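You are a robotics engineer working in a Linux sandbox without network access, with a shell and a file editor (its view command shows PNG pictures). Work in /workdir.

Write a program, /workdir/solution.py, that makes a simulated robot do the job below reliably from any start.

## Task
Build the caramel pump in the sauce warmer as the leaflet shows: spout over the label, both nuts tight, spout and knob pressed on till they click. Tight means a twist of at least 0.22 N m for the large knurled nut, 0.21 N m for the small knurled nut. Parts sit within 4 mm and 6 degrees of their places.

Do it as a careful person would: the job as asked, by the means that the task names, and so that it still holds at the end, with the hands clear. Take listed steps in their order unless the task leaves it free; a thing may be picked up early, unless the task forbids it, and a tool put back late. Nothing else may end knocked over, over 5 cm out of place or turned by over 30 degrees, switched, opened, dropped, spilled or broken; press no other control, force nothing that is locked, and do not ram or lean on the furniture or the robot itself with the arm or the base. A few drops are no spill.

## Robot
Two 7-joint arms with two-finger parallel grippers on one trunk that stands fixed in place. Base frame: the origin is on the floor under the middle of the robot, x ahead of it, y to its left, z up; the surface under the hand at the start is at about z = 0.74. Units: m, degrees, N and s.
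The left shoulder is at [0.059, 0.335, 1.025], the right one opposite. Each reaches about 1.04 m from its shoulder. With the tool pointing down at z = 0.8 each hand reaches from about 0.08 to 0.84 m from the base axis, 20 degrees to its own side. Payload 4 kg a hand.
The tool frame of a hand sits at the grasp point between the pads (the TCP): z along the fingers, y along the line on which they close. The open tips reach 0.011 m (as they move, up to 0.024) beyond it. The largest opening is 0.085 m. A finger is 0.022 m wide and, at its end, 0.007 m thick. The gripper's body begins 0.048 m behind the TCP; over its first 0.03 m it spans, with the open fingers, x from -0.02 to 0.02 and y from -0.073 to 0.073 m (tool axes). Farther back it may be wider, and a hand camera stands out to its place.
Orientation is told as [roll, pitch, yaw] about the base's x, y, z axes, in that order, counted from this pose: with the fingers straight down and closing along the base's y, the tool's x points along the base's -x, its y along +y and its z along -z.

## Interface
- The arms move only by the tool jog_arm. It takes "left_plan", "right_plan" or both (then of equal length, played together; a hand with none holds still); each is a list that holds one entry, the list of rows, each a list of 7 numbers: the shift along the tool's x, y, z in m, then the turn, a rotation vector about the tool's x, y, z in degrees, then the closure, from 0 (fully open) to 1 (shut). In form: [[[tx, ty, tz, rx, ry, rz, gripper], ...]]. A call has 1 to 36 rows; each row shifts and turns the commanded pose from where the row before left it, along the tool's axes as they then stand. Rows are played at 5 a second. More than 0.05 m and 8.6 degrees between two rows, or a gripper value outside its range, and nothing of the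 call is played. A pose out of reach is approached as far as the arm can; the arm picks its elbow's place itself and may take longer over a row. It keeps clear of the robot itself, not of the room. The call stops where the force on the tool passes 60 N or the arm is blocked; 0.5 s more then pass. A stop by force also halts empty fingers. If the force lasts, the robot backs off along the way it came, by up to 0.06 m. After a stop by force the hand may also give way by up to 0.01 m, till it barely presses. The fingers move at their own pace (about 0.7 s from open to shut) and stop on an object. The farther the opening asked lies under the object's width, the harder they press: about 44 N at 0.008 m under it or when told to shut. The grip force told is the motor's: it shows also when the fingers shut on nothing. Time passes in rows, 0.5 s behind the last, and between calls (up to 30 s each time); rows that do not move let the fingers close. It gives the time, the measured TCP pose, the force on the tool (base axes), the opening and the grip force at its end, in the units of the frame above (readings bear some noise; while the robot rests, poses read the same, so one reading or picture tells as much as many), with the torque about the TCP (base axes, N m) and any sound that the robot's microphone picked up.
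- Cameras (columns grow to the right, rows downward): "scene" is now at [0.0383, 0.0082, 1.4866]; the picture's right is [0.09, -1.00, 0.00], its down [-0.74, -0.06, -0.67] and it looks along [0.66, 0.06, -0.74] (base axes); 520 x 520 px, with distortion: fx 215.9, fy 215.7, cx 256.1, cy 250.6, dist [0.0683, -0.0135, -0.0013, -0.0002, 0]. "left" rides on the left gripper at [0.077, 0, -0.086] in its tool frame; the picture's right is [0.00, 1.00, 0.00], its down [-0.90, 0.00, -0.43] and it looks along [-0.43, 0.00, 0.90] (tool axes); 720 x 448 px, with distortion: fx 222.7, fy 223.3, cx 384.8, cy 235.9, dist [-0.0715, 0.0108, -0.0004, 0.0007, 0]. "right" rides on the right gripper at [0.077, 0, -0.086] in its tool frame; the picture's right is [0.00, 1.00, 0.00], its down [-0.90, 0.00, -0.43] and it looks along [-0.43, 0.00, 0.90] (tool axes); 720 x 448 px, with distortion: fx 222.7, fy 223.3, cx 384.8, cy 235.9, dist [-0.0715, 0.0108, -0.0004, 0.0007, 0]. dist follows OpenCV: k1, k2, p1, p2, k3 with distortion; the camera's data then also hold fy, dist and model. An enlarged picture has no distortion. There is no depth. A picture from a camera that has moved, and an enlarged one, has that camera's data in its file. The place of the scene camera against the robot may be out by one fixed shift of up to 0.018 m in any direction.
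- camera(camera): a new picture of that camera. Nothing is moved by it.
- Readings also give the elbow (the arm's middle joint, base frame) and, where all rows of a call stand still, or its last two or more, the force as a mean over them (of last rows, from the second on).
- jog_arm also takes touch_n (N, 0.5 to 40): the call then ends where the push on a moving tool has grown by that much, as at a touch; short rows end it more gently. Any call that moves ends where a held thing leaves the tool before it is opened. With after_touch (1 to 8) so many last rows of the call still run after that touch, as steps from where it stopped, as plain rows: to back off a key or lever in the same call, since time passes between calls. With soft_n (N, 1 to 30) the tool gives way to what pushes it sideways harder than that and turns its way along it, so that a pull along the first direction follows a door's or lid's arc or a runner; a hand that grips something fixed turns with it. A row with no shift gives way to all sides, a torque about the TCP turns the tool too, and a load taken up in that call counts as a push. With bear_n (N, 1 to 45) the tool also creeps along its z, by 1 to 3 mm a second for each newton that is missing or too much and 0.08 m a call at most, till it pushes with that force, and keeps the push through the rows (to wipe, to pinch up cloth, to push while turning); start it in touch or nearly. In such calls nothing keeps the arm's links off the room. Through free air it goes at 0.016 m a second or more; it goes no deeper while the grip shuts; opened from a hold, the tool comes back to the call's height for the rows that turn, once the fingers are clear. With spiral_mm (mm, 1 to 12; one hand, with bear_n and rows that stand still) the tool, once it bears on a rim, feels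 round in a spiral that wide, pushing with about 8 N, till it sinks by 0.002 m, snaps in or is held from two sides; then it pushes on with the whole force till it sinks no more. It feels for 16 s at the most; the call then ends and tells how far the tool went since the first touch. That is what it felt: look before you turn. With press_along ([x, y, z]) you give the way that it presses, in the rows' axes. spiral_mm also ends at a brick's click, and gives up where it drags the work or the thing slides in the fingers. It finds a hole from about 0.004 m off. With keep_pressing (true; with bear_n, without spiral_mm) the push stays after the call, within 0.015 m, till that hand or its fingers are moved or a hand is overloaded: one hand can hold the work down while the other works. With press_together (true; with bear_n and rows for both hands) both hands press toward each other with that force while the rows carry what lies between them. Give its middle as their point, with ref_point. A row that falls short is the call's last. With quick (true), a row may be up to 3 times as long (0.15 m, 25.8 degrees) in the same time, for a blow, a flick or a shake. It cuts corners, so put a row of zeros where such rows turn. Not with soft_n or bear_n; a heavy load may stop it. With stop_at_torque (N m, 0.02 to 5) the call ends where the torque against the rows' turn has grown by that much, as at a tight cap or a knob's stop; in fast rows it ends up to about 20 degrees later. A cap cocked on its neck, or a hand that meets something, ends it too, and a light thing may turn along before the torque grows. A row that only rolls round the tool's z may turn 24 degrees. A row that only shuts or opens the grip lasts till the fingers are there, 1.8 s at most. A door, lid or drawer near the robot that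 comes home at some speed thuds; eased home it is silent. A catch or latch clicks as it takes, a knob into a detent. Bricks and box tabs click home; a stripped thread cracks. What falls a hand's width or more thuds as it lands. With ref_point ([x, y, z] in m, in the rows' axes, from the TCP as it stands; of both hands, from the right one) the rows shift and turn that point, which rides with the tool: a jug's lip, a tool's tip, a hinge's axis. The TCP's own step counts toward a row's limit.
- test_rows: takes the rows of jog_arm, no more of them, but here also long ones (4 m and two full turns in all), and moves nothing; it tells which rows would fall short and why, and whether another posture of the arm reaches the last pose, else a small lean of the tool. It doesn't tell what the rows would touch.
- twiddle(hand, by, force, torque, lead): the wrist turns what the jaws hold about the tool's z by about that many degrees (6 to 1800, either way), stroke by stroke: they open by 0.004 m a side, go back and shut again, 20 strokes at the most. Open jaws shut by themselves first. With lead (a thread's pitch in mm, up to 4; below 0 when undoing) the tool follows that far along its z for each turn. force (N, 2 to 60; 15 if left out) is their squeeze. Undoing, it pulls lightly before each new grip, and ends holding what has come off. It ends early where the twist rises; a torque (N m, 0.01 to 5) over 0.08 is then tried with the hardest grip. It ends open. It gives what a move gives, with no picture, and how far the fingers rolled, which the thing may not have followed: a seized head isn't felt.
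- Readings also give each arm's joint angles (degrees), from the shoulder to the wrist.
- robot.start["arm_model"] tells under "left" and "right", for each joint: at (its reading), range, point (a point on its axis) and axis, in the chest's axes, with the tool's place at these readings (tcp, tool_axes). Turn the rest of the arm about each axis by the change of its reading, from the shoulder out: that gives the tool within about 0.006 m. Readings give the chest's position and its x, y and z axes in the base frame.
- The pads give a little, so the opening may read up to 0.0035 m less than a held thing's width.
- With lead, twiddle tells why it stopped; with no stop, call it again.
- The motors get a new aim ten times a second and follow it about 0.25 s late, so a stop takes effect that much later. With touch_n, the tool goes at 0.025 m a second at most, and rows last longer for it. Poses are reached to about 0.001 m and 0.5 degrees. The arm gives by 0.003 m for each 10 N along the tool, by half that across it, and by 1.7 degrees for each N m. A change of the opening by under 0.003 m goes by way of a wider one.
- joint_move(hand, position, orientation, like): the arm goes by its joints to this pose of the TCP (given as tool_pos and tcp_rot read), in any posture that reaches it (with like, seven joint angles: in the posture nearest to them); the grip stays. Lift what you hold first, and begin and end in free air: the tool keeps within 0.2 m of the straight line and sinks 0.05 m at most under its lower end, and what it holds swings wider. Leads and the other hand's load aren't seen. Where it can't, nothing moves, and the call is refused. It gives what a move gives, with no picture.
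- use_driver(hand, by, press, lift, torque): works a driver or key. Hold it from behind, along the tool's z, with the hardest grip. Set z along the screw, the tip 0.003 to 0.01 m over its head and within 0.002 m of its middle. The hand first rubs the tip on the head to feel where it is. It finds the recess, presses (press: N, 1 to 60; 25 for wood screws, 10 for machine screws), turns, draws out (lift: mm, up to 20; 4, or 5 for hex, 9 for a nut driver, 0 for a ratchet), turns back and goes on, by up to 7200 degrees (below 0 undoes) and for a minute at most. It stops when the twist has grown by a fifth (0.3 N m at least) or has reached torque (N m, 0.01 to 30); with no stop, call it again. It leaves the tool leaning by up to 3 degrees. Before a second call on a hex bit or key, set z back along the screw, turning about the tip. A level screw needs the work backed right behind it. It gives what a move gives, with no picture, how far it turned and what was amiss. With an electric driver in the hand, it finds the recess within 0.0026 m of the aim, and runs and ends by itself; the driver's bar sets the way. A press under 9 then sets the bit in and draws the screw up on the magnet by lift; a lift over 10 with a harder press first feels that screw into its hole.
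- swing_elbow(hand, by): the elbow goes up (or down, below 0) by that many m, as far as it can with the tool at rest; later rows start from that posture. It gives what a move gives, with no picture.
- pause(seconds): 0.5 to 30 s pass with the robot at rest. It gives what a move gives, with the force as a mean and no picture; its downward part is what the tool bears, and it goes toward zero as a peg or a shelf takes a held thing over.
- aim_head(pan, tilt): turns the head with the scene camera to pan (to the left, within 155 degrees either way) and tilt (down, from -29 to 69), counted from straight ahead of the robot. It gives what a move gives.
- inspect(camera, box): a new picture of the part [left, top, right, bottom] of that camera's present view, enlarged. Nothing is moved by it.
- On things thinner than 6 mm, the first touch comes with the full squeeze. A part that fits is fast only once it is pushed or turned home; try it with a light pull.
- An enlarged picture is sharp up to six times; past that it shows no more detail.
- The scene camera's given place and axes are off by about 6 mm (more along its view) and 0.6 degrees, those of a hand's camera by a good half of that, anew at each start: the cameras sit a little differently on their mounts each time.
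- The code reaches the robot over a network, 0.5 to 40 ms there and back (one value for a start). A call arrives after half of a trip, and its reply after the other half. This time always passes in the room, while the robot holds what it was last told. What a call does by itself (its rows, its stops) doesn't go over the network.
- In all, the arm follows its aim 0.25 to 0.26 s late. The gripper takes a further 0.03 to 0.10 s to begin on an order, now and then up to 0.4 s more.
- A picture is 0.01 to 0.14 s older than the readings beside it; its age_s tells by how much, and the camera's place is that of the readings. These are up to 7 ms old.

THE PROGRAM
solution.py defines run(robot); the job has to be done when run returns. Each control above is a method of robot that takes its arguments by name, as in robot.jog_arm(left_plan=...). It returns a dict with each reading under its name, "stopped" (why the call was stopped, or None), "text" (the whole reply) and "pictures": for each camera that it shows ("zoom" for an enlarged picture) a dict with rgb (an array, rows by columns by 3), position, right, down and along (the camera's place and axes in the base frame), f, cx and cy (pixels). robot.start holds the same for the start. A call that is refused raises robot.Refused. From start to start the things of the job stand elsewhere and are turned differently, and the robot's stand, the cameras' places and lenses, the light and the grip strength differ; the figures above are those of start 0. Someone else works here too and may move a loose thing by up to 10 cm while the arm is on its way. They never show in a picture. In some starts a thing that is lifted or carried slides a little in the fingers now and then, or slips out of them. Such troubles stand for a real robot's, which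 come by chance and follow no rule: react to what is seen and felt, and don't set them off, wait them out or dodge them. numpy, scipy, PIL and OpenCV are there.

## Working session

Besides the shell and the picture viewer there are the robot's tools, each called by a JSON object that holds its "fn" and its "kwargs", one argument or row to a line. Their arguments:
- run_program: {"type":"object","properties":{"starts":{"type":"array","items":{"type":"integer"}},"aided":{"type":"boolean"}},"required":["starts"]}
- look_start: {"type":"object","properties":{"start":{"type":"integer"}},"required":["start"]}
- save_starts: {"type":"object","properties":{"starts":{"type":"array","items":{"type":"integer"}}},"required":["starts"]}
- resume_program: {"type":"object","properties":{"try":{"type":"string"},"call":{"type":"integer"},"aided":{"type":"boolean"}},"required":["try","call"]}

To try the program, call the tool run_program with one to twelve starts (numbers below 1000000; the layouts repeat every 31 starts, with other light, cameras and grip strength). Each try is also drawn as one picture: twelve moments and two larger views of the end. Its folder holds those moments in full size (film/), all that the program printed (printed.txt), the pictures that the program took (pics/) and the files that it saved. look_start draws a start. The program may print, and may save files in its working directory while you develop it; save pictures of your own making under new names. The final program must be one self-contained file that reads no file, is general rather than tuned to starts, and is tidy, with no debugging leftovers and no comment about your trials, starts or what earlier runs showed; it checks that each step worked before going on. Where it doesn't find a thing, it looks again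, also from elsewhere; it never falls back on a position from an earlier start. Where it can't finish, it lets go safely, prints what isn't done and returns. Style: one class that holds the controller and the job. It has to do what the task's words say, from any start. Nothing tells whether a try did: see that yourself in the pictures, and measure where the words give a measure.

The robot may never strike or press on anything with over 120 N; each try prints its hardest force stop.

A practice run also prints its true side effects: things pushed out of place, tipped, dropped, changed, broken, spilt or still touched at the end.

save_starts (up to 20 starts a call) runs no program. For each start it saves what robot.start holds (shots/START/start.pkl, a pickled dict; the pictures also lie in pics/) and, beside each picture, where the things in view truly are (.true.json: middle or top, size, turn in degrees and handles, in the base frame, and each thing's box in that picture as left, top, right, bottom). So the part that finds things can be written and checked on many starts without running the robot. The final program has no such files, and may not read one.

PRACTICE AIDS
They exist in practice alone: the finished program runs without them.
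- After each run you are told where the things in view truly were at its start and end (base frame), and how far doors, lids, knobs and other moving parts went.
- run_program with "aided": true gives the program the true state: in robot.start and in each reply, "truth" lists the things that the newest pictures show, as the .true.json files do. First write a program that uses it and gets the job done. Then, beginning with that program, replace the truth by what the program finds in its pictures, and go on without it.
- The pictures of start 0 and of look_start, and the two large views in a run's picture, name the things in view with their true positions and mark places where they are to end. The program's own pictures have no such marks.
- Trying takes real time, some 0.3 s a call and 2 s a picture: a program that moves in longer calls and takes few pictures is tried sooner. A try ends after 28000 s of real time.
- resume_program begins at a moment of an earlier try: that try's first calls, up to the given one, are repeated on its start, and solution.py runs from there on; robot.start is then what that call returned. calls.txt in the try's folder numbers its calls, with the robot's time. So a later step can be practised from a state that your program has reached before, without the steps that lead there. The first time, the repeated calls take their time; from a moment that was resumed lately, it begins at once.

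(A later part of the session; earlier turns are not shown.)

{"fn": "run_program", "kwargs": {
  "starts": [2,14,8,12,15,16,17,25,29],
  "aided": true
}}

```text
start 2: the program ran to its end; ended at 57 s after 48 calls; force stops 0; side effects: none; picture: runs/007_start2/film.png
truly, at the start (base frame, m): sauce well middle [0.42, 0.042, 0.787], turned -160.0 degrees; pump body middle [0.668, 0.283, 0.796], turned -100.0 degrees; small valve ball middle [0.487, -0.294, 0.746], turned -124.0 degrees; pump spring middle [0.827, -0.3, 0.767], turned -86.0 degrees; pump plunger middle [0.878, -0.189, 0.784], turned -124.0 degrees; pump cover middle [0.544, 0.408, 0.745], turned -144.0 degrees; portion collar middle [0.684, -0.439, 0.746], turned -35.0 degrees; portion collar middle [0.685, -0.227, 0.746], turned 12.0 degrees; large knurled nut middle [0.733, 0.198, 0.749], turned 53.0 degrees; small knurled nut middle [0.743, 0.111, 0.749], turned -67.0 degrees; pump spout middle [0.437, -0.139, 0.749], turned -156.0 degrees; brown pump knob middle [0.68, -0.365, 0.752], turned 16.0 degrees; drying board middle [0.575, -0.275, 0.753], turned -90.0 degrees
truly, at the end (base frame, m): sauce well middle [0.42, 0.042, 0.787], turned -160.0 degrees; pump body middle [0.668, 0.283, 0.796], turned -100.0 degrees; large valve ball middle [0.684, -0.004, 0.761], turned -148.0 degrees; small valve ball middle [0.487, -0.294, 0.746], turned -124.0 degrees; pump spring middle [0.827, -0.3, 0.767], turned -86.0 degrees; pump plunger middle [0.878, -0.189, 0.784], turned -124.0 degrees; pump cover middle [0.544, 0.408, 0.745], turned -144.0 degrees; portion collar middle [0.684, -0.439, 0.746], turned -35.0 degrees; portion collar middle [0.685, -0.227,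 0.746], turned 12.0 degrees; large knurled nut middle [0.733, 0.198, 0.749], turned 53.0 degrees; small knurled nut middle [0.743, 0.111, 0.749], turned -67.0 degrees; pump spout middle [0.437, -0.139, 0.749], turned -156.0 degrees; brown pump knob middle [0.68, -0.365, 0.752], turned 16.0 degrees; drying board middle [0.575, -0.275, 0.753], turned -90.0 degrees
75.3, 69.2] 30.4 [-0.2, -0.2, 0.1]
[  0.   0. -10.] 10 0 {} err [ 0.4  1.  -0.9] [-0.2, 0.1, -90.2] [4.8, 42.6, -17.0, 65.3, 11.8, 73.9, 69.0] 32.9 [-0.5, 0.3, 0.6]
[  0.   0. -10.] 10 0 {} err [ 0. -0. -0.] [-0.2, 0.1, -90.2] [4.6, 43.0, -17.0, 66.4, 11.9, 72.5, 68.9] 35.4 [-0.3, 0.0, 0.2]
[  0.   0. -10.] 10 0 {} err [ 0.7 -0.2 -1.5] [-0.2, 0.0, -90.2] [4.6, 43.6, -16.9, 67.3, 12.1, 70.9, 68.8] 38.0 [0.5, -0.3, 0.0]
[  0.   0. -10.] 10 0 {} err [ 0.1 -0.1 -0.3] [-0.2, 0.1, -90.2] [4.6, 44.0, -16.8, 68.3, 12.2, 69.6, 68.6] 40.5 [0.7, -0.1, 0.2]
[ 0.  0. 10.] 1 5 {} err [0.6 0.5 0.4] [-0.2, 0.1, -90.2] [4.7, 43.5, -16.9, 67.1, 12.1, 71.2, 68.7] 42.2 [-0.2, 0.2, -0.3]
[ 0.  0. 10.] 1 5 {} err [ 0.5  0.4 -0. ] [-0.2, 0.1, -90.2] [4.7, 43.0, -17.0, 66.3, 11.9, 72.5, 68.9] 44.0 [-0.2, 0.3, -0.1]
[ 0.  0. 10.] 1 5 {} err [ 0.2  0.4 -0. ] [-0.2, 0.1, -90.2] [4.7, 42.5, -17.1, 65.2, 11.8, 74.0, 69.0] 45.7 [0.2, 0.0, -0.7]
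[ 0.  0. 10.] 1 5 {} err [ 0.1  1.4 -0.1] [-0.2, 0.1, -90.2] [4.8, 42.1, -17.2, 64.2, 11.7, 75.5, 69.1] 47.5 [-0.1, 0.0, -0.4]
[  0.   0. -10.] 2 0 {'touch_n': 5} err [-0.7  0.2 -0.1] [-0.2, 0.1, -90.2] [4.6, 42.4, -17.1, 65.6, 11.8, 73.8, 69.0] 48.4 [-0.5, -0.8, 1.1]
[  0.   0. -10.] 2 0 {'touch_n': 5} err [-0.2 -0.  -1. ] [-0.2, 0.1, -90.2] [4.6, 43.0, -17.0, 66.5, 12.0, 72.4, 68.8] 49.5 [0.2, -0.1, -0.3]
[  0.   0. -10.] 2 0 {'touch_n': 5} err [-1.1  0.1 -0.5] [-0.2, 0.0, -90.2] [4.6, 43.4, -16.9, 67.7, 12.1, 70.9, 68.6] 50.4 [-0.4, 0.0, -0.4]
[  0.   0. -10.] 2 0 {'touch_n': 5} err [-0.2  0.3 -0.4] [-0.2, 0.1, -90.2] [4.6, 44.0, -16.8, 68.4, 12.3, 69.5, 68.5] 51.3 [-0.4, -0.1, -0.3]
[0.6212, -0.1985, 0.9101] [0.0, 0.4, -0.3] [0.01, 0.0, 0.01]
time_s: 56.9
left_tool_pos: [0.4499, 0.4497, 1.0506]
left_tcp_rot: [0.0, 0.0, 0.0]
left_wrist_force: [-0.4, 0.1, -0.3]
left_mean force: [-0.05, -0.01, -0.02]
left_wrist_torque: [0.02, -0.01, 0.01]
left_opening: 0.0853
left_finger_force: 0.1
left_joint angles: [-58.9, 24.8, -62.1, 87.9, 22.1, 80.6, 175.3]
left_elbow: [0.1414, 0.483, 1.4087]
right_tool_pos: [0.6212, -0.1985, 0.9101]
right_tcp_rot: [-0.2, 0.1, -90.2]
right_wrist_force: [0.0, 0.4, -0.3]
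right_mean force: [-0.06, -0.04, -0.01]
right_wrist_torque: [0.01, 0.0, 0.01]
right_opening: 0.0848
right_finger_force: 0.0
right_joint angles: [4.6, 43.9, -16.9, 68.4, 12.3, 69.5, 68.5]
right_elbow: [0.3504, -0.3128, 1.3289]
chest position: [0.0001, -0.0001, 1.0247]
chest axes: [[1.0, 0.0, 0.0], [0.0, 1.0, 0.0], [0.0, 0.0, 1.0]]
head pan, tilt: [2.5, 56.3]

start 14: the program ran to its end; ended at 57 s after 48 calls; force stops 0; side effects: none; picture: runs/007_start14/film.png
truly, at the start (base frame, m): sauce well middle [0.394, -0.076, 0.787], turned -118.0 degrees; pump body middle [0.665, 0.231, 0.796], turned 166.0 degrees; large valve ball middle [0.657, -0.069, 0.761], turned 60.0 degrees; small valve ball middle [0.589, -0.231, 0.746], turned -99.0 degrees; pump spring middle [0.816, -0.297, 0.767], turned -176.0 degrees; pump plunger middle [0.789, -0.218, 0.784], turned -174.0 degrees; pump cover middle [0.487, 0.367, 0.745], turned -50.0 degrees; portion collar middle [0.429, -0.228, 0.746], turned -82.0 degrees; portion collar middle [0.753, -0.408, 0.746], turned -132.0 degrees; large knurled nut middle [0.859, -0.095, 0.749], turned -150.0 degrees; small knurled nut middle [0.593, -0.529, 0.749], turned -34.0 degrees; pump spout middle [0.692, -0.204, 0.749], turned -148.0 degrees; brown pump knob middle [0.641, -0.372, 0.752], turned 34.0 degrees; drying board middle [0.525, -0.325, 0.753], turned -90.0 degrees
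truly, at the end (base frame, m): sauce well middle [0.394, -0.076, 0.787], turned -118.0 degrees; pump body middle [0.665, 0.231, 0.796], turned 166.0 degrees; large valve ball middle [0.657, -0.069, 0.761], turned 60.0 degrees; small valve ball middle [0.589, -0.231, 0.746], turned -99.0 degrees; pump spring middle [0.816, -0.297, 0.767], turned -176.0 degrees; pump plunger middle [0.789, -0.218, 0.784], turned -174.0 degrees; pump cover middle [0.487, 0.367, 0.745], turned -50.0 degrees; portion collar middle [0.429, -0.228, 0.746], turned -82.0 degrees; portion collar middle [0.753, -0.408, 0.746], turned -132.0 degrees; large knurled nut middle [0.859, -0.095, 0.749], turned -150.0 degrees; small knurled nut middle [0.593, -0.529, 0.749], turned -34.0 degrees; pump spout middle [0.692, -0.204, 0.749], turned -148.0 degrees; brown pump knob middle [0.641, -0.372, 0.752], turned 34.0 degrees; drying board middle [0.525, -0.325, 0.753], turned -90.0 degrees
9 [-0.1, 0.0, 0.4]
[  0.   0. -10.] 10 0 {} err [ 0.4 -0.5 -0.6] [0.2, -0.2, -89.9] [-4.5, 46.2, -38.2, 65.5, 27.6, 76.8, 59.3] 33.4 [0.8, -0.5, -0.4]
[  0.   0. -10.] 10 0 {} err [ 1.8 -0.  -0.9] [0.3, -0.2, -89.9] [-4.4, 46.8, -37.9, 66.1, 27.9, 75.5, 59.0] 36.0 [0.0, -0.2, -0.8]
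[  0.   0. -10.] 10 0 {} err [ 1.   0.8 -1.9] [0.2, -0.2, -89.9] [-4.4, 47.3, -37.6, 67.4, 28.1, 73.9, 58.6] 38.5 [0.5, -0.2, 0.0]
[  0.   0. -10.] 10 0 {} err [ 0.8  1.1 -0.5] [0.3, -0.2, -89.9] [-4.4, 47.7, -37.4, 68.2, 28.4, 72.6, 58.3] 41.0 [0.2, -0.6, 0.0]
[ 0.  0. 10.] 1 5 {} err [ 0.9  0.7 -2.2] [0.3, -0.2, -89.9] [-4.4, 47.2, -37.5, 67.5, 28.0, 73.8, 58.6] 42.8 [0.3, 0.0, -0.2]
[ 0.  0. 10.] 1 5 {} err [ 0.4  1.2 -2.1] [0.2, -0.2, -89.9] [-4.3, 46.7, -37.7, 66.5, 27.7, 75.1, 58.9] 44.5 [0.2, 0.5, 0.4]
[ 0.  0. 10.] 1 5 {} err [ 0.4  0.7 -1. ] [0.2, -0.2, -89.9] [-4.3, 46.1, -37.8, 65.5, 27.3, 76.6, 59.3] 46.2 [-1.0, 0.4, 0.4]
[ 0.  0. 10.] 1 5 {} err [ 1.4  1.3 -0.7] [0.2, -0.2, -89.9] [-4.0, 45.8, -37.9, 64.0, 27.0, 78.2, 59.8] 47.9 [-0.2, -0.3, 0.7]
[  0.   0. -10.] 2 0 {'touch_n': 5} err [ 1.7  1.1 -0.5] [0.2, -0.2, -89.9] [-4.1, 46.3, -37.6, 64.9, 27.2, 76.9, 59.5] 49.0 [-0.5, 0.9, -0.8]
[  0.   0. -10.] 2 0 {'touch_n': 5} err [ 1.8 -0.3 -0.2] [0.2, -0.2, -89.9] [-4.3, 46.7, -37.4, 66.0, 27.5, 75.5, 59.3] 50.0 [-0.7, -0.5, 0.6]
[  0.   0. -10.] 2 0 {'touch_n': 5} err [ 1.1  0.3 -0.7] [0.2, -0.2, -89.9] [-4.2, 47.1, -37.1, 67.2, 27.7, 74.0, 58.9] 50.9 [-0.2, -0.1, 0.7]
[  0.   0. -10.] 2 0 {'touch_n': 5} err [ 1.   0.4 -0.9] [0.2, -0.2, -89.9] [-4.3, 47.6, -36.9, 68.2, 28.0, 72.6, 58.6] 51.8 [-1.3, -0.2, 0.0]
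[0.6217, -0.1984, 0.911] [0.3, -0.3, 0.2] [-0.03, -0.01, 0.0]
time_s: 57.3
left_tool_pos: [0.4506, 0.4495, 1.0471]
left_tcp_rot: [0.0, 0.0, 0.0]
left_wrist_force: [-0.1, 0.1, 0.5]
left_mean force: [-0.03, -0.12, 0.09]
left_wrist_torque: [0.01, -0.02, -0.01]
left_opening: 0.0852
left_finger_force: 0.1
left_joint angles: [-58.5, 24.8, -61.5, 88.4, 21.9, 79.9, 175.4]
left_elbow: [0.1429, 0.483, 1.4091]
right_tool_pos: [0.6217, -0.1984, 0.911]
right_tcp_rot: [0.2, -0.2, -89.9]
right_wrist_force: [0.3, -0.3, 0.2]
right_mean force: [-0.12, 0.05, 0.16]
right_wrist_torque: [-0.03, -0.01, 0.0]
right_opening: 0.0853
right_finger_force: 0.1
right_joint angles: [-4.3, 47.6, -36.9, 68.2, 28.0, 72.6, 58.6]
right_elbow: [0.3671, -0.3585, 1.3098]
chest position: [-0.0001, 0.0001, 1.025]
chest axes: [[1.0, 0.0, 0.0], [0.0, 1.0, 0.0], [0.0, 0.0, 1.0]]
head pan, tilt: [-3.0, 53.6]

start 8: the program ran to its end; ended at 56 s after 48 calls; force stops 0; side effects: none; picture: runs/007_start8/film.png
truly, at the start (base frame, m): sauce well middle [0.766, 0.148, 0.787], turned -180.0 degrees; pump body middle [0.461, 0.141, 0.796], turned 110.0 degrees; large valve ball middle [0.479, 0.06, 0.749], turned -29.0 degrees; pump spring middle [0.429, -0.381, 0.752], turned -87.0 degrees; pump plunger middle [0.645, -0.207, 0.784], turned 15.0 degrees; pump cover middle [0.617, 0.276, 0.745], turned 52.0 degrees; portion collar middle [0.702, -0.29, 0.746], turned 71.0 degrees; portion collar middle [0.715, -0.171, 0.746], turned 167.0 degrees; large knurled nut middle [0.57, -0.169, 0.749], turned 97.0 degrees; small knurled nut middle [0.879, -0.115, 0.749], turned -73.0 degrees; pump spout middle [0.431, -0.184, 0.752], turned 3.0 degrees; brown pump knob middle [0.662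, -0.351, 0.752], turned 55.0 degrees; drying board middle [0.485, -0.275, 0.753], turned -87.0 degrees
truly, at the end (base frame, m): sauce well middle [0.766, 0.148, 0.787], turned -180.0 degrees; pump body middle [0.461, 0.141, 0.796], turned 110.0 degrees; large valve ball middle [0.479, 0.06, 0.749], turned -29.0 degrees; small valve ball middle [0.62, -0.129, 0.746], turned -167.0 degrees; pump spring middle [0.429, -0.381, 0.752], turned -87.0 degrees; pump plunger middle [0.645, -0.207, 0.784], turned 15.0 degrees; pump cover middle [0.617, 0.276, 0.745], turned 52.0 degrees; portion collar middle [0.702, -0.29, 0.746], turned 71.0 degrees; portion collar middle [0.715, -0.171, 0.746], turned 167.0 degrees; large knurled nut middle [0.57, -0.169, 0.749], turned 97.0 degrees; small knurled nut middle [0.879, -0.115, 0.749], turned -73.0 degrees; pump spout middle [0.431, -0.184, 0.752], turned 3.0 degrees; brown pump knob middle [0.662, -0.351, 0.752], turned 55.0 degrees; drying board middle [0.485, -0.275, 0.753], turned -87.0 degrees
.9] 29.8 [-0.5, 0.2, 0.5]
[  0.   0. -10.] 10 0 {} err [ 0.8 -0.4 -1.2] [-0.1, 0.0, -90.0] [3.4, 43.0, -20.1, 65.3, 14.1, 74.2, 67.7] 32.3 [-0.8, -0.4, 0.2]
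[  0.   0. -10.] 10 0 {} err [ 0.4 -0.8 -1.3] [-0.1, 0.0, -90.0] [3.3, 43.4, -20.0, 66.4, 14.2, 72.6, 67.5] 34.9 [0.5, -0.3, -0.5]
[  0.   0. -10.] 10 0 {} err [ 0.7 -0.7 -0.6] [-0.1, 0.0, -90.0] [3.3, 43.8, -19.8, 67.3, 14.4, 71.3, 67.3] 37.4 [0.0, -0.1, 0.0]
[  0.   0. -10.] 10 0 {} err [ 0.8 -1.4 -0.9] [-0.1, 0.0, -90.0] [3.2, 44.4, -19.7, 68.2, 14.6, 69.9, 67.2] 39.9 [0.2, 0.5, -1.3]
[ 0.  0. 10.] 1 5 {} err [-0.1 -0.5 -0.6] [-0.1, 0.0, -90.0] [3.3, 43.7, -19.9, 67.5, 14.4, 71.2, 67.3] 41.7 [-0.7, 0.4, -0.2]
[ 0.  0. 10.] 1 5 {} err [ 0.  -0.5 -0.9] [-0.1, 0.0, -90.0] [3.3, 43.3, -20.0, 66.5, 14.2, 72.6, 67.5] 43.4 [-0.6, 0.3, -0.5]
[ 0.  0. 10.] 1 5 {} err [ 0.5 -0.9 -1.1] [-0.1, 0.0, -90.0] [3.4, 42.9, -20.1, 65.3, 14.0, 74.1, 67.7] 45.1 [0.0, -0.2, 0.7]
[ 0.  0. 10.] 1 5 {} err [-0.3 -1.  -0.7] [-0.1, 0.0, -90.0] [3.4, 42.3, -20.2, 64.5, 13.9, 75.5, 67.9] 46.8 [-0.4, -0.4, -1.3]
[  0.   0. -10.] 2 0 {'touch_n': 5} err [-0.4 -0.8 -1.3] [-0.2, -0.1, -90.0] [3.4, 42.8, -20.0, 65.5, 14.0, 74.1, 67.7] 47.8 [-0.3, -0.4, 0.1]
[  0.   0. -10.] 2 0 {'touch_n': 5} err [ 0.1 -0.5 -0.8] [-0.2, 0.0, -90.0] [3.4, 43.4, -19.9, 66.4, 14.2, 72.7, 67.5] 48.7 [-0.2, 0.2, 0.8]
[  0.   0. -10.] 2 0 {'touch_n': 5} err [ 0.6 -0.3 -1.9] [-0.1, -0.1, -90.0] [3.4, 43.9, -19.8, 67.3, 14.4, 71.2, 67.3] 49.6 [-0.2, 0.3, -0.2]
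[  0.   0. -10.] 2 0 {'touch_n': 5} err [ 0.7 -0.4 -0.7] [-0.1, 0.0, -90.0] [3.4, 44.4, -19.7, 68.2, 14.6, 69.8, 67.2] 50.5 [0.2, 0.5, -0.2]
[0.6217, -0.1981, 0.9103] [-0.7, 0.8, -0.1] [0.02, 0.02, 0.02]
time_s: 56.1
left_tool_pos: [0.45, 0.4502, 1.051]
left_tcp_rot: [0.0, 0.0, 0.0]
left_wrist_force: [-0.6, -0.1, 0.0]
left_mean force: [-0.05, -0.02, 0.06]
left_wrist_torque: [0.01, -0.02, 0.01]
left_opening: 0.0853
left_finger_force: 0.1
left_joint angles: [-59.0, 24.8, -62.2, 87.9, 22.1, 80.6, 175.3]
left_elbow: [0.1434, 0.4837, 1.4091]
right_tool_pos: [0.6217, -0.1981, 0.9103]
right_tcp_rot: [-0.1, 0.0, -90.0]
right_wrist_force: [-0.7, 0.8, -0.1]
right_mean force: [0.15, -0.04, -0.02]
right_wrist_torque: [0.02, 0.02, 0.02]
right_opening: 0.0853
right_finger_force: 0.1
right_joint angles: [3.4, 44.4, -19.7, 68.2, 14.5, 69.8, 67.2]
right_elbow: [0.3524, -0.3197, 1.3273]
chest position: [-0.0001, 0.0002, 1.0248]
chest axes: [[1.0, 0.0, 0.0], [0.0, 1.0, 0.0], [0.0, 0.0, 1.0]]
head pan, tilt: [-2.0, 59.5]

start 12: the program ran to its end; ended at 57 s after 48 calls; force stops 0; side effects: none; picture: runs/007_start12/film.png
truly, at the start (base frame, m): sauce well middle [0.439, 0.171, 0.787], turned -140.0 degrees; pump body middle [0.684, 0.209, 0.796], turned 5.0 degrees; large valve ball middle [0.45, 0.051, 0.749], turned -127.0 degrees; pump spring middle [0.508, -0.122, 0.775], turned -128.0 degrees; pump plunger middle [0.423, -0.138, 0.784], turned -9.0 degrees; pump cover middle [0.528, 0.326, 0.745], turned 86.0 degrees; portion collar middle [0.784, -0.083, 0.746], turned -49.0 degrees; portion collar middle [0.661, -0.157, 0.746], turned -132.0 degrees; large knurled nut middle [0.641, -0.088, 0.749], turned 61.0 degrees; small knurled nut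 middle [0.519, -0.046, 0.749], turned -167.0 degrees; pump spout middle [0.458, -0.455, 0.749], turned 24.0 degrees; brown pump knob middle [0.754, -0.344, 0.752], turned -177.0 degrees; drying board middle [0.536, -0.226, 0.753], turned -90.0 degrees; leaflet middle [0.83, 0.351, 0.873], turned -91.0 degrees
truly, at the end (base frame, m): sauce well middle [0.439, 0.171, 0.787], turned -140.0 degrees; pump body middle [0.684, 0.209, 0.796], turned 5.0 degrees; large valve ball middle [0.45, 0.051, 0.749], turned -127.0 degrees; small valve ball middle [0.608, -0.07, 0.746], turned -153.0 degrees; pump spring middle [0.508, -0.122, 0.775], turned -128.0 degrees; pump plunger middle [0.423, -0.138, 0.784], turned -9.0 degrees; pump cover middle [0.528, 0.326, 0.745], turned 86.0 degrees; portion collar middle [0.784, -0.083, 0.746], turned -49.0 degrees; portion collar middle [0.661, -0.157, 0.746], turned -132.0 degrees; large knurled nut middle [0.641, -0.088, 0.749], turned 61.0 degrees; small knurled nut middle [0.519, -0.046, 0.749], turned -167.0 degrees; pump spout middle [0.458, -0.455, 0.749], turned 24.0 degrees; brown pump knob middle [0.754, -0.344, 0.752], turned -177.0 degrees; drying board middle [0.536, -0.226, 0.753], turned -90.0 degrees; leaflet middle [0.83, 0.351, 0.873], turned -91.0 degrees
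] 30.2 [1.0, 0.8, 1.0]
[  0.   0. -10.] 10 0 {} err [ 1.2 -0.  -1.2] [0.1, -0.1, -90.1] [-0.6, 44.4, -29.0, 65.3, 20.7, 75.1, 63.4] 32.8 [0.8, -0.1, -0.1]
[  0.   0. -10.] 10 0 {} err [ 0.8  0.1 -0.8] [0.1, -0.1, -90.1] [-0.7, 44.8, -28.8, 66.4, 20.9, 73.6, 63.2] 35.3 [0.3, -0.4, 0.5]
[  0.   0. -10.] 10 0 {} err [ 0.7  1.  -0.8] [0.1, -0.1, -90.1] [-0.6, 45.3, -28.6, 67.3, 21.1, 72.2, 62.8] 37.9 [0.0, -0.1, 0.1]
[  0.   0. -10.] 10 0 {} err [ 0.6 -0.2 -0.8] [0.1, -0.1, -90.1] [-0.7, 45.8, -28.4, 68.3, 21.3, 70.8, 62.7] 40.4 [0.1, -0.5, 0.2]
[ 0.  0. 10.] 1 5 {} err [ 0.7  0.8 -0.3] [0.1, -0.1, -90.1] [-0.6, 45.3, -28.6, 67.3, 21.0, 72.3, 62.9] 42.1 [-0.2, 1.0, 0.0]
[ 0.  0. 10.] 1 5 {} err [ 1.1  0.5 -0.1] [0.1, -0.1, -90.1] [-0.5, 44.8, -28.7, 66.2, 20.7, 73.8, 63.2] 43.9 [0.1, -0.2, -0.2]
[ 0.  0. 10.] 1 5 {} err [ 1.7  0.1 -0.5] [0.1, -0.1, -90.1] [-0.5, 44.4, -28.8, 65.1, 20.5, 75.2, 63.6] 45.6 [0.3, -0.4, 0.0]
[ 0.  0. 10.] 1 5 {} err [ 1.3 -0.2 -0.9] [0.1, -0.1, -90.1] [-0.5, 43.9, -28.9, 64.2, 20.3, 76.5, 63.8] 47.4 [-0.6, 0.1, 1.0]
[  0.   0. -10.] 2 0 {'touch_n': 5} err [ 0.6 -0.2 -0.9] [0.1, -0.1, -90.1] [-0.5, 44.2, -28.7, 65.4, 20.5, 75.0, 63.5] 48.3 [0.3, 0.1, 0.3]
[  0.   0. -10.] 2 0 {'touch_n': 5} err [ 1.2 -0.3 -1.1] [0.0, -0.1, -90.1] [-0.6, 44.8, -28.5, 66.3, 20.7, 73.7, 63.3] 49.2 [-0.6, 0.1, 0.3]
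[  0.   0. -10.] 2 0 {'touch_n': 5} err [ 1.1 -0.1 -1.3] [0.1, -0.1, -90.1] [-1.3, 45.7, -30.0, 67.3, 22.1, 72.5, 62.3] 50.2 [0.3, 0.4, -0.2]
[  0.   0. -10.] 2 0 {'touch_n': 5} err [ 1.2 -0.8 -1.5] [0.1, -0.1, -90.1] [-1.3, 46.2, -29.7, 68.3, 22.4, 71.0, 62.1] 51.1 [-0.1, -0.5, -0.2]
[0.6221, -0.1991, 0.9091] [0.6, 0.1, -0.7] [0.03, 0.01, -0.01]
time_s: 56.6
left_tool_pos: [0.4506, 0.4509, 1.0528]
left_tcp_rot: [0.0, 0.0, 0.0]
left_wrist_force: [0.0, 0.1, -0.8]
left_mean force: [0.03, -0.08, 0.01]
left_wrist_torque: [0.02, 0.01, -0.01]
left_opening: 0.0853
left_finger_force: 0.0
left_joint angles: [-64.4, 33.9, -79.9, 87.3, 33.4, 86.6, 164.2]
left_elbow: [0.1498, 0.5411, 1.3784]
right_tool_pos: [0.6221, -0.1991, 0.9091]
right_tcp_rot: [0.1, -0.1, -90.1]
right_wrist_force: [0.6, 0.1, -0.7]
right_mean force: [-0.04, 0.09, -0.02]
right_wrist_torque: [0.03, 0.01, -0.01]
right_opening: 0.0853
right_finger_force: 0.1
right_joint angles: [-1.3, 46.1, -29.7, 68.3, 22.4, 71.0, 62.1]
right_elbow: [0.3619, -0.3425, 1.3161]
chest position: [0.0001, -0.0, 1.025]
chest axes: [[1.0, 0.0, 0.0], [0.0, 1.0, 0.0], [0.0, 0.0, 1.0]]
head pan, tilt: [-9.3, 62.9]

start 15: the program ran to its end; ended at 57 s after 48 calls; force stops 0; side effects: none; picture: runs/007_start15/film.png
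truly, at the start (base frame, m): sauce well middle [0.457, 0.215, 0.787], turned 42.0 degrees; pump body middle [0.644, 0.184, 0.796], turned -85.0 degrees; large valve ball middle [0.695, 0.122, 0.749], turned -118.0 degrees; pump spring middle [0.722, -0.059, 0.767], turned 133.0 degrees; pump plunger middle [0.708, -0.278, 0.784], turned 93.0 degrees; pump cover middle [0.593, 0.394, 0.745], turned 138.0 degrees; portion collar middle [0.764, -0.285, 0.746], turned -95.0 degrees; portion collar middle [0.601, -0.281, 0.746], turned -10.0 degrees; large knurled nut middle [0.465, -0.008, 0.749], turned -100.0 degrees; small knurled nut middle [0.8, -0.071, 0.749], turned 137.0 degrees; pump spout middle [0.473, -0.288, 0.751], turned 178.0 degrees; brown pump knob middle [0.705, -0.207, 0.752], turned 144.0 degrees; drying board middle [0.424, -0.201, 0.753], turned -94.0 degrees
truly, at the end (base frame, m): sauce well middle [0.457, 0.215, 0.787], turned 42.0 degrees; pump body middle [0.644, 0.184, 0.796], turned -85.0 degrees; large valve ball middle [0.695, 0.122, 0.749], turned -118.0 degrees; small valve ball middle [0.833, -0.368, 0.746], turned 12.0 degrees; pump spring middle [0.722, -0.059, 0.767], turned 133.0 degrees; pump plunger middle [0.708, -0.278, 0.784], turned 93.0 degrees; pump cover middle [0.593, 0.394, 0.745], turned 138.0 degrees; portion collar middle [0.764, -0.285, 0.746], turned -95.0 degrees; portion collar middle [0.601, -0.281, 0.746], turned -10.0 degrees; large knurled nut middle [0.465, -0.008, 0.749], turned -100.0 degrees; small knurled nut middle [0.8, -0.071, 0.749], turned 137.0 degrees; pump spout middle [0.473, -0.288, 0.751], turned 178.0 degrees; brown pump knob middle [0.705, -0.207, 0.752], turned 144.0 degrees; drying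 board middle [0.424, -0.201, 0.753], turned -94.0 degrees
6.7, 41.4, -13.2, 64.9, 9.2, 74.5, 71.0] 30.4 [0.6, -0.1, 0.6]
[  0.   0. -10.] 10 0 {} err [ 0.6 -1.2  1. ] [0.2, -0.1, -89.9] [6.7, 41.8, -13.2, 65.9, 9.3, 73.1, 70.8] 32.9 [-0.3, -0.3, 0.0]
[  0.   0. -10.] 10 0 {} err [ 1.2 -0.9 -0. ] [0.2, -0.1, -89.9] [6.7, 42.4, -13.1, 66.9, 9.5, 71.5, 70.7] 35.4 [-0.5, 0.5, 0.8]
[  0.   0. -10.] 10 0 {} err [0.9 0.1 0.7] [0.2, -0.1, -89.9] [6.7, 42.8, -13.1, 67.8, 9.6, 70.2, 70.5] 37.9 [-0.1, 0.2, -0.1]
[  0.   0. -10.] 10 0 {} err [ 0.1 -0.6  1.1] [0.2, -0.1, -89.9] [6.6, 43.2, -13.1, 69.0, 9.7, 68.7, 70.4] 40.5 [-1.0, 0.1, -0.6]
[ 0.  0. 10.] 1 5 {} err [-0.6 -0.8 -0. ] [0.2, -0.1, -89.9] [6.6, 42.7, -13.2, 68.3, 9.6, 69.8, 70.5] 42.2 [0.5, 0.5, -0.5]
[ 0.  0. 10.] 1 5 {} err [-0.1 -1.   0.7] [0.2, -0.1, -89.9] [6.6, 42.2, -13.3, 67.1, 9.5, 71.4, 70.6] 43.9 [-0.2, 0.6, -0.4]
[ 0.  0. 10.] 1 5 {} err [0.3 0.1 0.2] [0.2, -0.1, -89.9] [6.7, 41.9, -13.3, 66.0, 9.4, 73.0, 70.6] 45.6 [-0.1, -1.0, -0.6]
[ 0.  0. 10.] 1 5 {} err [-0.4  0.1  0.3] [0.2, -0.1, -89.9] [6.7, 41.3, -13.4, 65.1, 9.3, 74.3, 70.7] 47.3 [-0.3, -0.4, -0.2]
[  0.   0. -10.] 2 0 {'touch_n': 5} err [-0.7  0.3  0.1] [0.2, -0.1, -89.9] [6.8, 41.8, -13.4, 66.1, 9.4, 72.9, 70.5] 48.2 [-0.5, 0.0, -0.1]
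[  0.   0. -10.] 2 0 {'touch_n': 5} err [0.4 0.2 0.7] [0.2, -0.1, -89.9] [6.7, 42.3, -13.3, 66.9, 9.6, 71.6, 70.5] 49.2 [0.1, -0.9, 0.2]
[  0.   0. -10.] 2 0 {'touch_n': 5} err [0.2 0.3 1.3] [0.2, -0.1, -89.9] [6.7, 42.8, -13.3, 67.9, 9.7, 70.2, 70.3] 50.1 [0.4, 0.1, -0.6]
[  0.   0. -10.] 2 0 {'touch_n': 5} err [ 0.5 -0.8  0.4] [0.2, -0.1, -89.9] [6.6, 43.4, -13.2, 68.9, 9.8, 68.6, 70.3] 51.0 [-0.8, -0.2, 0.1]
[0.6216, -0.1975, 0.9098] [1.3, 0.2, -0.5] [0.0, 0.0, -0.03]
time_s: 56.5
left_tool_pos: [0.4494, 0.4487, 1.0491]
left_tcp_rot: [0.0, 0.0, 0.0]
left_wrist_force: [0.2, -0.3, -0.5]
left_mean force: [0.12, -0.01, 0.03]
left_wrist_torque: [0.0, -0.05, 0.03]
left_opening: 0.085
left_finger_force: 0.1
left_joint angles: [-58.8, 24.6, -61.9, 88.4, 21.9, 80.2, 175.3]
left_elbow: [0.1401, 0.4808, 1.412]
right_tool_pos: [0.6216, -0.1975, 0.9098]
right_tcp_rot: [0.2, -0.1, -89.9]
right_wrist_force: [1.3, 0.2, -0.5]
right_mean force: [0.01, 0.22, 0.0]
right_wrist_torque: [0.0, 0.0, -0.03]
right_opening: 0.0851
right_finger_force: 0.2
right_joint angles: [6.6, 43.3, -13.2, 68.9, 9.8, 68.6, 70.3]
right_elbow: [0.3466, -0.3021, 1.3327]
chest position: [0.0001, -0.0, 1.0248]
chest axes: [[1.0, 0.0, 0.0], [0.0, 1.0, 0.0], [0.0, 0.0, 1.0]]
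head pan, tilt: [4.9, 45.4]

start 16: the program ran to its end; ended at 56 s after 48 calls; force stops 0; side effects: none; picture: runs/007_start16/film.png
truly, at the start (base frame, m): sauce well middle [0.475, 0.1, 0.787], turned -73.0 degrees; pump body middle [0.655, 0.12, 0.796], turned -107.0 degrees; large valve ball middle [0.449, -0.113, 0.749], turned -91.0 degrees; pump spring middle [0.598, -0.425, 0.767], turned -107.0 degrees; pump plunger middle [0.542, -0.511, 0.784], turned -34.0 degrees; pump cover middle [0.522, 0.392, 0.745], turned 162.0 degrees; portion collar middle [0.731, -0.155, 0.746], turned 154.0 degrees; portion collar middle [0.729, 0.013, 0.746], turned 91.0 degrees; large knurled nut middle [0.354, -0.095, 0.749], turned 123.0 degrees; small knurled nut middle [0.418, -0.102, 0.749], turned 105.0 degrees; pump spout middle [0.753, -0.331, 0.749], turned 100.0 degrees; brown pump knob middle [0.616, -0.358, 0.752], turned 8.0 degrees; drying board middle [0.525, -0.325, 0.753], turned -90.0 degrees
truly, at the end (base frame, m): sauce well middle [0.475, 0.1, 0.787], turned -73.0 degrees; pump body middle [0.655, 0.12, 0.796], turned -107.0 degrees; large valve ball middle [0.449, -0.113, 0.749], turned -91.0 degrees; small valve ball middle [0.705, -0.204, 0.746], turned 103.0 degrees; pump spring middle [0.598, -0.425, 0.767], turned -107.0 degrees; pump plunger middle [0.542, -0.511, 0.784], turned -34.0 degrees; pump cover middle [0.522, 0.392, 0.745], turned 162.0 degrees; portion collar middle [0.731, -0.155, 0.746], turned 154.0 degrees; portion collar middle [0.729, 0.013, 0.746], turned 91.0 degrees; large knurled nut middle [0.354, -0.095, 0.749], turned 123.0 degrees; small knurled nut middle [0.418, -0.102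, 0.749], turned 105.0 degrees; pump spout middle [0.753, -0.331, 0.749], turned 100.0 degrees; brown pump knob middle [0.616, -0.358, 0.752], turned 8.0 degrees; drying board middle [0.525, -0.325, 0.753], turned -90.0 degrees; leaflet middle [0.882, 0.15, 0.873], turned -89.0 degrees
19.8, 64.1, 13.8, 75.6, 68.1] 30.2 [-0.2, 0.2, 0.0]
[  0.   0. -10.] 10 0 {} err [1.1 1.1 0.5] [-0.1, -0.1, -89.9] [3.6, 43.0, -19.7, 65.2, 13.9, 74.2, 67.9] 32.7 [-0.1, -1.0, 0.3]
[  0.   0. -10.] 10 0 {} err [1.3 1.2 0.7] [-0.1, -0.1, -89.9] [3.6, 43.4, -19.6, 66.3, 14.1, 72.7, 67.7] 35.2 [0.1, -1.6, -0.8]
[  0.   0. -10.] 10 0 {} err [1.8 0.3 1.2] [-0.1, -0.1, -89.9] [3.5, 43.9, -19.5, 67.1, 14.2, 71.4, 67.6] 37.8 [-0.1, -1.2, -0.1]
[  0.   0. -10.] 10 0 {} err [0.5 0.5 0.3] [-0.1, -0.1, -89.9] [3.5, 44.4, -19.4, 68.3, 14.4, 69.7, 67.3] 40.3 [-0.5, -0.5, 0.5]
[ 0.  0. 10.] 1 5 {} err [0.8 1.  0.4] [-0.1, -0.1, -89.9] [3.6, 43.8, -19.5, 67.4, 14.2, 71.1, 67.5] 42.0 [-0.4, -0.1, -1.2]
[ 0.  0. 10.] 1 5 {} err [0.8 1.6 0.8] [-0.1, -0.1, -89.9] [3.7, 43.4, -19.6, 66.3, 14.0, 72.7, 67.6] 43.7 [0.6, -0.7, 0.2]
[ 0.  0. 10.] 1 5 {} err [1.  0.6 0.7] [-0.1, -0.1, -89.9] [3.6, 42.9, -19.7, 65.4, 13.9, 74.1, 67.9] 45.4 [1.0, 0.3, -0.1]
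[ 0.  0. 10.] 1 5 {} err [1.9 1.5 1.7] [-0.1, -0.1, -89.9] [3.7, 42.6, -19.7, 63.9, 13.7, 75.9, 68.1] 47.1 [0.7, 0.0, -0.3]
[  0.   0. -10.] 2 0 {'touch_n': 5} err [1.7 1.7 0.2] [-0.1, -0.2, -89.9] [3.7, 43.1, -19.6, 65.0, 13.9, 74.2, 67.8] 48.1 [0.4, -0.6, -0.2]
[  0.   0. -10.] 2 0 {'touch_n': 5} err [1.1 0.5 1. ] [-0.1, -0.2, -89.9] [3.6, 43.4, -19.6, 66.2, 14.0, 72.8, 67.7] 49.0 [0.2, 0.4, -0.8]
[  0.   0. -10.] 2 0 {'touch_n': 5} err [1.4 0.8 1.1] [-0.1, -0.1, -89.9] [3.6, 43.9, -19.4, 67.1, 14.2, 71.3, 67.5] 49.9 [0.6, 0.3, 0.2]
[  0.   0. -10.] 2 0 {'touch_n': 5} err [1.2 1.1 0.3] [-0.2, -0.1, -89.9] [3.6, 44.5, -19.3, 68.1, 14.4, 69.9, 67.3] 50.8 [-0.6, 0.7, -0.3]
[0.622, -0.198, 0.9096] [0.1, -1.0, 0.7] [-0.02, -0.01, -0.02]
time_s: 56.3
left_tool_pos: [0.4498, 0.4498, 1.0504]
left_tcp_rot: [0.0, 0.0, 0.0]
left_wrist_force: [-0.1, 0.5, 0.2]
left_mean force: [0.13, 0.05, 0.03]
left_wrist_torque: [0.01, 0.01, -0.01]
left_opening: 0.0849
left_finger_force: 0.1
left_joint angles: [-58.9, 24.8, -62.1, 88.0, 22.1, 80.5, 175.3]
left_elbow: [0.1391, 0.4816, 1.4091]
right_tool_pos: [0.622, -0.198, 0.9096]
right_tcp_rot: [-0.1, -0.1, -89.9]
right_wrist_force: [0.1, -1.0, 0.7]
right_mean force: [-0.11, 0.06, -0.09]
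right_wrist_torque: [-0.02, -0.01, -0.02]
right_opening: 0.0853
right_finger_force: 0.0
right_joint angles: [3.6, 44.4, -19.3, 68.2, 14.4, 69.8, 67.3]
right_elbow: [0.3536, -0.3174, 1.327]
chest position: [-0.0001, 0.0001, 1.0248]
chest axes: [[1.0, 0.0, 0.0], [0.0, 1.0, 0.0], [0.0, 0.0, 1.0]]
head pan, tilt: [-1.9, 63.6]

start 17: the program ran to its end; ended at 57 s after 48 calls; force stops 0; side effects: none; picture: runs/007_start17/film.png
truly, at the start (base frame, m): sauce well middle [0.668, 0.076, 0.787], turned -18.0 degrees; pump body middle [0.615, 0.228, 0.796], turned 98.0 degrees; large valve ball middle [0.783, -0.303, 0.749], turned 96.0 degrees; pump spring middle [0.641, -0.287, 0.767], turned -8.0 degrees; pump plunger middle [0.694, -0.256, 0.784], turned 150.0 degrees; pump cover middle [0.408, 0.003, 0.745], turned -62.0 degrees; portion collar middle [0.756, -0.2, 0.746], turned 162.0 degrees; portion collar middle [0.832, -0.326, 0.746], turned 157.0 degrees; large knurled nut middle [0.492, -0.186, 0.749], turned 90.0 degrees; small knurled nut middle [0.388, -0.154, 0.749], turned 69.0 degrees; pump spout middle [0.657, -0.585, 0.749], turned 112.0 degrees; brown pump knob middle [0.848, -0.42, 0.752], turned 88.0 degrees; drying board middle [0.525, -0.375, 0.753], turned -90.0 degrees
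truly, at the end (base frame, m): sauce well middle [0.668, 0.076, 0.787], turned -18.0 degrees; pump body middle [0.615, 0.228, 0.796], turned 98.0 degrees; large valve ball middle [0.783, -0.303, 0.749], turned 96.0 degrees; small valve ball middle [0.77, -0.149, 0.746], turned 61.0 degrees; pump spring middle [0.641, -0.287, 0.767], turned -8.0 degrees; pump plunger middle [0.694, -0.256, 0.784], turned 150.0 degrees; pump cover middle [0.408, 0.003, 0.745], turned -62.0 degrees; portion collar middle [0.756, -0.2, 0.746], turned 162.0 degrees; portion collar middle [0.832, -0.326, 0.746], turned 157.0 degrees; large knurled nut middle [0.492, -0.186, 0.749], turned 90.0 degrees; small knurled nut middle [0.388, -0.154, 0.749], turned 69.0 degrees; pump spout middle [0.657, -0.585, 0.749], turned 112.0 degrees; brown pump knob middle [0.848, -0.42, 0.752], turned 88.0 degrees; drying board middle [0.525, -0.375, 0.753], turned -90.0 degrees; leaflet middle [0.842, 0.141, 0.873], turned -87.0 degrees
8, 81.0, 54.3] 31.0 [0.0, -0.6, 1.1]
[  0.   0. -10.] 10 0 {} err [0.6 0.7 0.4] [0.1, -0.1, -90.1] [-8.4, 49.6, -49.2, 65.0, 36.1, 79.8, 54.0] 33.5 [-0.5, -0.1, -0.4]
[  0.   0. -10.] 10 0 {} err [ 0.4 -0.1  0.1] [0.1, -0.1, -90.1] [-8.6, 50.1, -48.9, 66.1, 36.3, 78.4, 53.7] 36.1 [-0.3, -0.3, 0.3]
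[  0.   0. -10.] 10 0 {} err [1.2 0.  0.3] [0.1, -0.1, -90.1] [-8.5, 50.7, -48.5, 66.9, 36.6, 77.1, 53.4] 38.6 [0.0, 0.8, -1.0]
[  0.   0. -10.] 10 0 {} err [1.3 0.3 0.1] [0.1, -0.1, -90.1] [-8.5, 51.2, -48.1, 67.8, 37.0, 75.8, 53.1] 41.1 [-0.1, 0.6, 0.0]
[ 0.  0. 10.] 1 5 {} err [0.7 1.1 0.1] [0.1, -0.1, -90.1] [-8.4, 50.6, -48.3, 67.0, 36.5, 77.0, 53.4] 42.9 [0.5, -0.2, 1.3]
[ 0.  0. 10.] 1 5 {} err [0.6 1.7 0.7] [0.1, -0.1, -90.1] [-8.2, 50.0, -48.5, 65.9, 36.0, 78.4, 53.8] 44.6 [-0.7, 0.9, -0.3]
[ 0.  0. 10.] 1 5 {} err [1.2 2.3 0.3] [0.1, -0.1, -90.1] [-7.9, 49.6, -48.6, 64.7, 35.6, 79.7, 54.3] 46.3 [-0.7, -0.3, -0.9]
[ 0.  0. 10.] 1 5 {} err [ 1.9  1.8 -0.5] [0.1, -0.1, -90.1] [-7.8, 49.1, -48.6, 63.6, 35.3, 81.0, 54.8] 48.0 [-0.5, 0.3, 0.1]
[  0.   0. -10.] 2 0 {'touch_n': 5} err [ 1.7  1.  -0.4] [0.1, -0.1, -90.1] [-8.0, 49.5, -48.4, 64.8, 35.5, 79.6, 54.4] 49.0 [0.1, 0.0, -0.2]
[  0.   0. -10.] 2 0 {'touch_n': 5} err [1.4 1.5 1. ] [0.1, -0.1, -90.1] [-8.0, 50.0, -48.1, 65.6, 35.7, 78.5, 54.1] 49.9 [0.2, -0.5, 0.2]
[  0.   0. -10.] 2 0 {'touch_n': 5} err [-0.2  0.7  1.2] [0.1, -0.1, -90.1] [-8.3, 50.2, -47.8, 67.1, 36.0, 76.9, 53.6] 50.8 [-0.1, -0.6, -0.2]
[  0.   0. -10.] 2 0 {'touch_n': 5} err [-0.2  0.3  1.6] [0.1, -0.1, -90.1] [-8.4, 50.7, -47.5, 68.1, 36.3, 75.6, 53.3] 51.8 [-0.2, -1.2, -0.2]
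[0.6209, -0.1988, 0.9112] [-0.8, 0.2, -0.2] [0.01, 0.02, 0.01]
time_s: 57.3
left_tool_pos: [0.4513, 0.452, 1.051]
left_tcp_rot: [-0.1, 0.0, 0.0]
left_wrist_force: [-0.8, 0.2, -0.2]
left_mean force: [-0.09, 0.11, 0.06]
left_wrist_torque: [-0.02, -0.01, -0.02]
left_opening: 0.0854
left_finger_force: 0.1
left_joint angles: [-58.9, 25.1, -62.1, 87.5, 22.3, 80.8, 175.5]
left_elbow: [0.1401, 0.4845, 1.4051]
right_tool_pos: [0.6209, -0.1988, 0.9112]
right_tcp_rot: [0.1, -0.1, -90.1]
right_wrist_force: [-0.8, 0.2, -0.2]
right_mean force: [0.04, 0.07, 0.01]
right_wrist_torque: [0.01, 0.02, 0.01]
right_opening: 0.085
right_finger_force: 0.0
right_joint angles: [-8.4, 50.7, -47.5, 68.1, 36.2, 75.6, 53.3]
right_elbow: [0.3783, -0.384, 1.2944]
chest position: [-0.0001, 0.0, 1.0247]
chest axes: [[1.0, 0.0, 0.0], [0.0, 1.0, 0.0], [0.0, 0.0, 1.0]]
head pan, tilt: [-16.3, 60.6]

start 25: the program ran to its end; ended at 57 s after 48 calls; force stops 0; side effects: none; picture: runs/007_start25/film.png
truly, at the start (base frame, m): sauce well middle [0.52, 0.036, 0.787], turned 97.0 degrees; pump body middle [0.437, 0.195, 0.796], turned 8.0 degrees; large valve ball middle [0.7, 0.026, 0.749], turned -39.0 degrees; pump spring middle [0.751, -0.071, 0.767], turned -78.0 degrees; pump plunger middle [0.623, -0.276, 0.784], turned -43.0 degrees; pump cover middle [0.671, 0.132, 0.745], turned 15.0 degrees; portion collar middle [0.616, -0.21, 0.746], turned -132.0 degrees; portion collar middle [0.694, -0.29, 0.746], turned -132.0 degrees; large knurled nut middle [0.432, -0.337, 0.749], turned 161.0 degrees; small knurled nut middle [0.771, -0.276, 0.749], turned -109.0 degrees; pump spout middle [0.479, -0.58, 0.749], turned -134.0 degrees; brown pump knob middle [0.824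, -0.456, 0.752], turned -63.0 degrees; drying board middle [0.525, -0.375, 0.753], turned -90.0 degrees
truly, at the end (base frame, m): sauce well middle [0.52, 0.036, 0.787], turned 97.0 degrees; pump body middle [0.437, 0.195, 0.796], turned 8.0 degrees; large valve ball middle [0.7, 0.026, 0.749], turned -39.0 degrees; small valve ball middle [0.79, -0.375, 0.746], turned -81.0 degrees; pump spring middle [0.751, -0.071, 0.767], turned -78.0 degrees; pump plunger middle [0.623, -0.276, 0.784], turned -43.0 degrees; pump cover middle [0.671, 0.132, 0.745], turned 15.0 degrees; portion collar middle [0.616, -0.21, 0.746], turned -132.0 degrees; portion collar middle [0.694, -0.29, 0.746], turned -132.0 degrees; large knurled nut middle [0.432, -0.337, 0.749], turned 161.0 degrees; small knurled nut middle [0.771, -0.276, 0.749], turned -109.0 degrees; pump spout middle [0.479, -0.58, 0.749], turned -134.0 degrees; brown pump knob middle [0.824, -0.456, 0.752], turned -63.0 degrees; drying board middle [0.525, -0.375, 0.753], turned -90.0 degrees
rr [-6.3 -1.3 -1.2] [0.0, -0.3, -44.5] [42.7, 66.8, 112.0, 83.0, -67.8, 112.6, -175.1] 33.4 [-0.4, 0.1, 0.3]
[  0.   0. -10.] 10 0 {} err [-6.2 -0.3 -0.9] [0.0, -0.3, -44.5] [43.0, 67.6, 111.5, 84.1, -68.2, 111.8, -174.9] 35.9 [0.1, 1.0, -0.2]
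[  0.   0. -10.] 10 0 {} err [-6.1  0.1 -1.2] [0.0, -0.3, -44.5] [43.7, 67.2, 109.3, 85.3, -67.5, 109.3, -175.1] 38.5 [-0.5, 0.0, 0.5]
[  0.   0. -10.] 10 0 {} err [-5.9 -0.2 -1.5] [0.0, -0.3, -44.5] [44.1, 67.2, 107.5, 86.3, -67.2, 107.3, -175.1] 41.0 [0.5, -0.3, -0.1]
[ 0.  0. 10.] 1 5 {} err [-6.8 -0.2 -1.3] [0.0, -0.3, -44.5] [44.1, 66.1, 107.9, 85.4, -66.4, 107.9, -175.5] 42.7 [-0.1, 0.5, -0.1]
[ 0.  0. 10.] 1 5 {} err [-6.6  0.4 -1.3] [0.0, -0.3, -44.5] [43.5, 66.6, 110.2, 84.2, -67.2, 110.5, -175.3] 44.4 [-0.8, 0.7, 1.1]
[ 0.  0. 10.] 1 5 {} err [-7.1 -0.9 -1.3] [0.0, -0.3, -44.5] [42.9, 66.5, 111.5, 83.1, -67.4, 112.1, -175.2] 46.2 [0.1, -0.7, -0.5]
[ 0.  0. 10.] 1 5 {} err [-7.1 -0.8 -1.2] [0.0, -0.3, -44.5] [42.4, 66.3, 113.0, 81.9, -67.7, 113.9, -175.3] 47.9 [-0.7, -0.2, 0.0]
[  0.   0. -10.] 2 0 {'touch_n': 5} err [-6.2 -0.9 -0.9] [0.1, -0.3, -44.5] [42.6, 67.1, 112.4, 82.9, -68.1, 113.1, -175.1] 48.8 [-0.4, 0.4, -1.3]
[  0.   0. -10.] 2 0 {'touch_n': 5} err [-6.2 -0.2 -1.1] [0.1, -0.3, -44.5] [43.3, 66.7, 110.3, 84.1, -67.4, 110.7, -175.3] 49.8 [0.2, 0.0, 0.0]
[  0.   0. -10.] 2 0 {'touch_n': 5} err [-6.1 -0.6 -1. ] [0.0, -0.2, -44.5] [43.8, 66.5, 108.4, 85.2, -66.8, 108.5, -175.4] 50.7 [-0.1, -0.4, 0.3]
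[  0.   0. -10.] 2 0 {'touch_n': 5} err [-6.  -1.  -0.3] [0.0, -0.3, -44.5] [44.0, 67.2, 107.8, 86.3, -67.3, 107.6, -175.0] 51.6 [0.3, 0.5, -0.7]
[0.549, -0.2973, 0.9637] [0.4, 0.4, 0.3] [-0.03, 0.02, -0.02]
time_s: 57.2
left_tool_pos: [0.45, 0.4483, 1.0512]
left_tcp_rot: [0.0, 0.0, 0.0]
left_wrist_force: [-0.4, -0.4, 0.1]
left_mean force: [0.01, -0.1, -0.04]
left_wrist_torque: [-0.02, 0.01, 0.0]
left_opening: 0.0852
left_finger_force: 0.1
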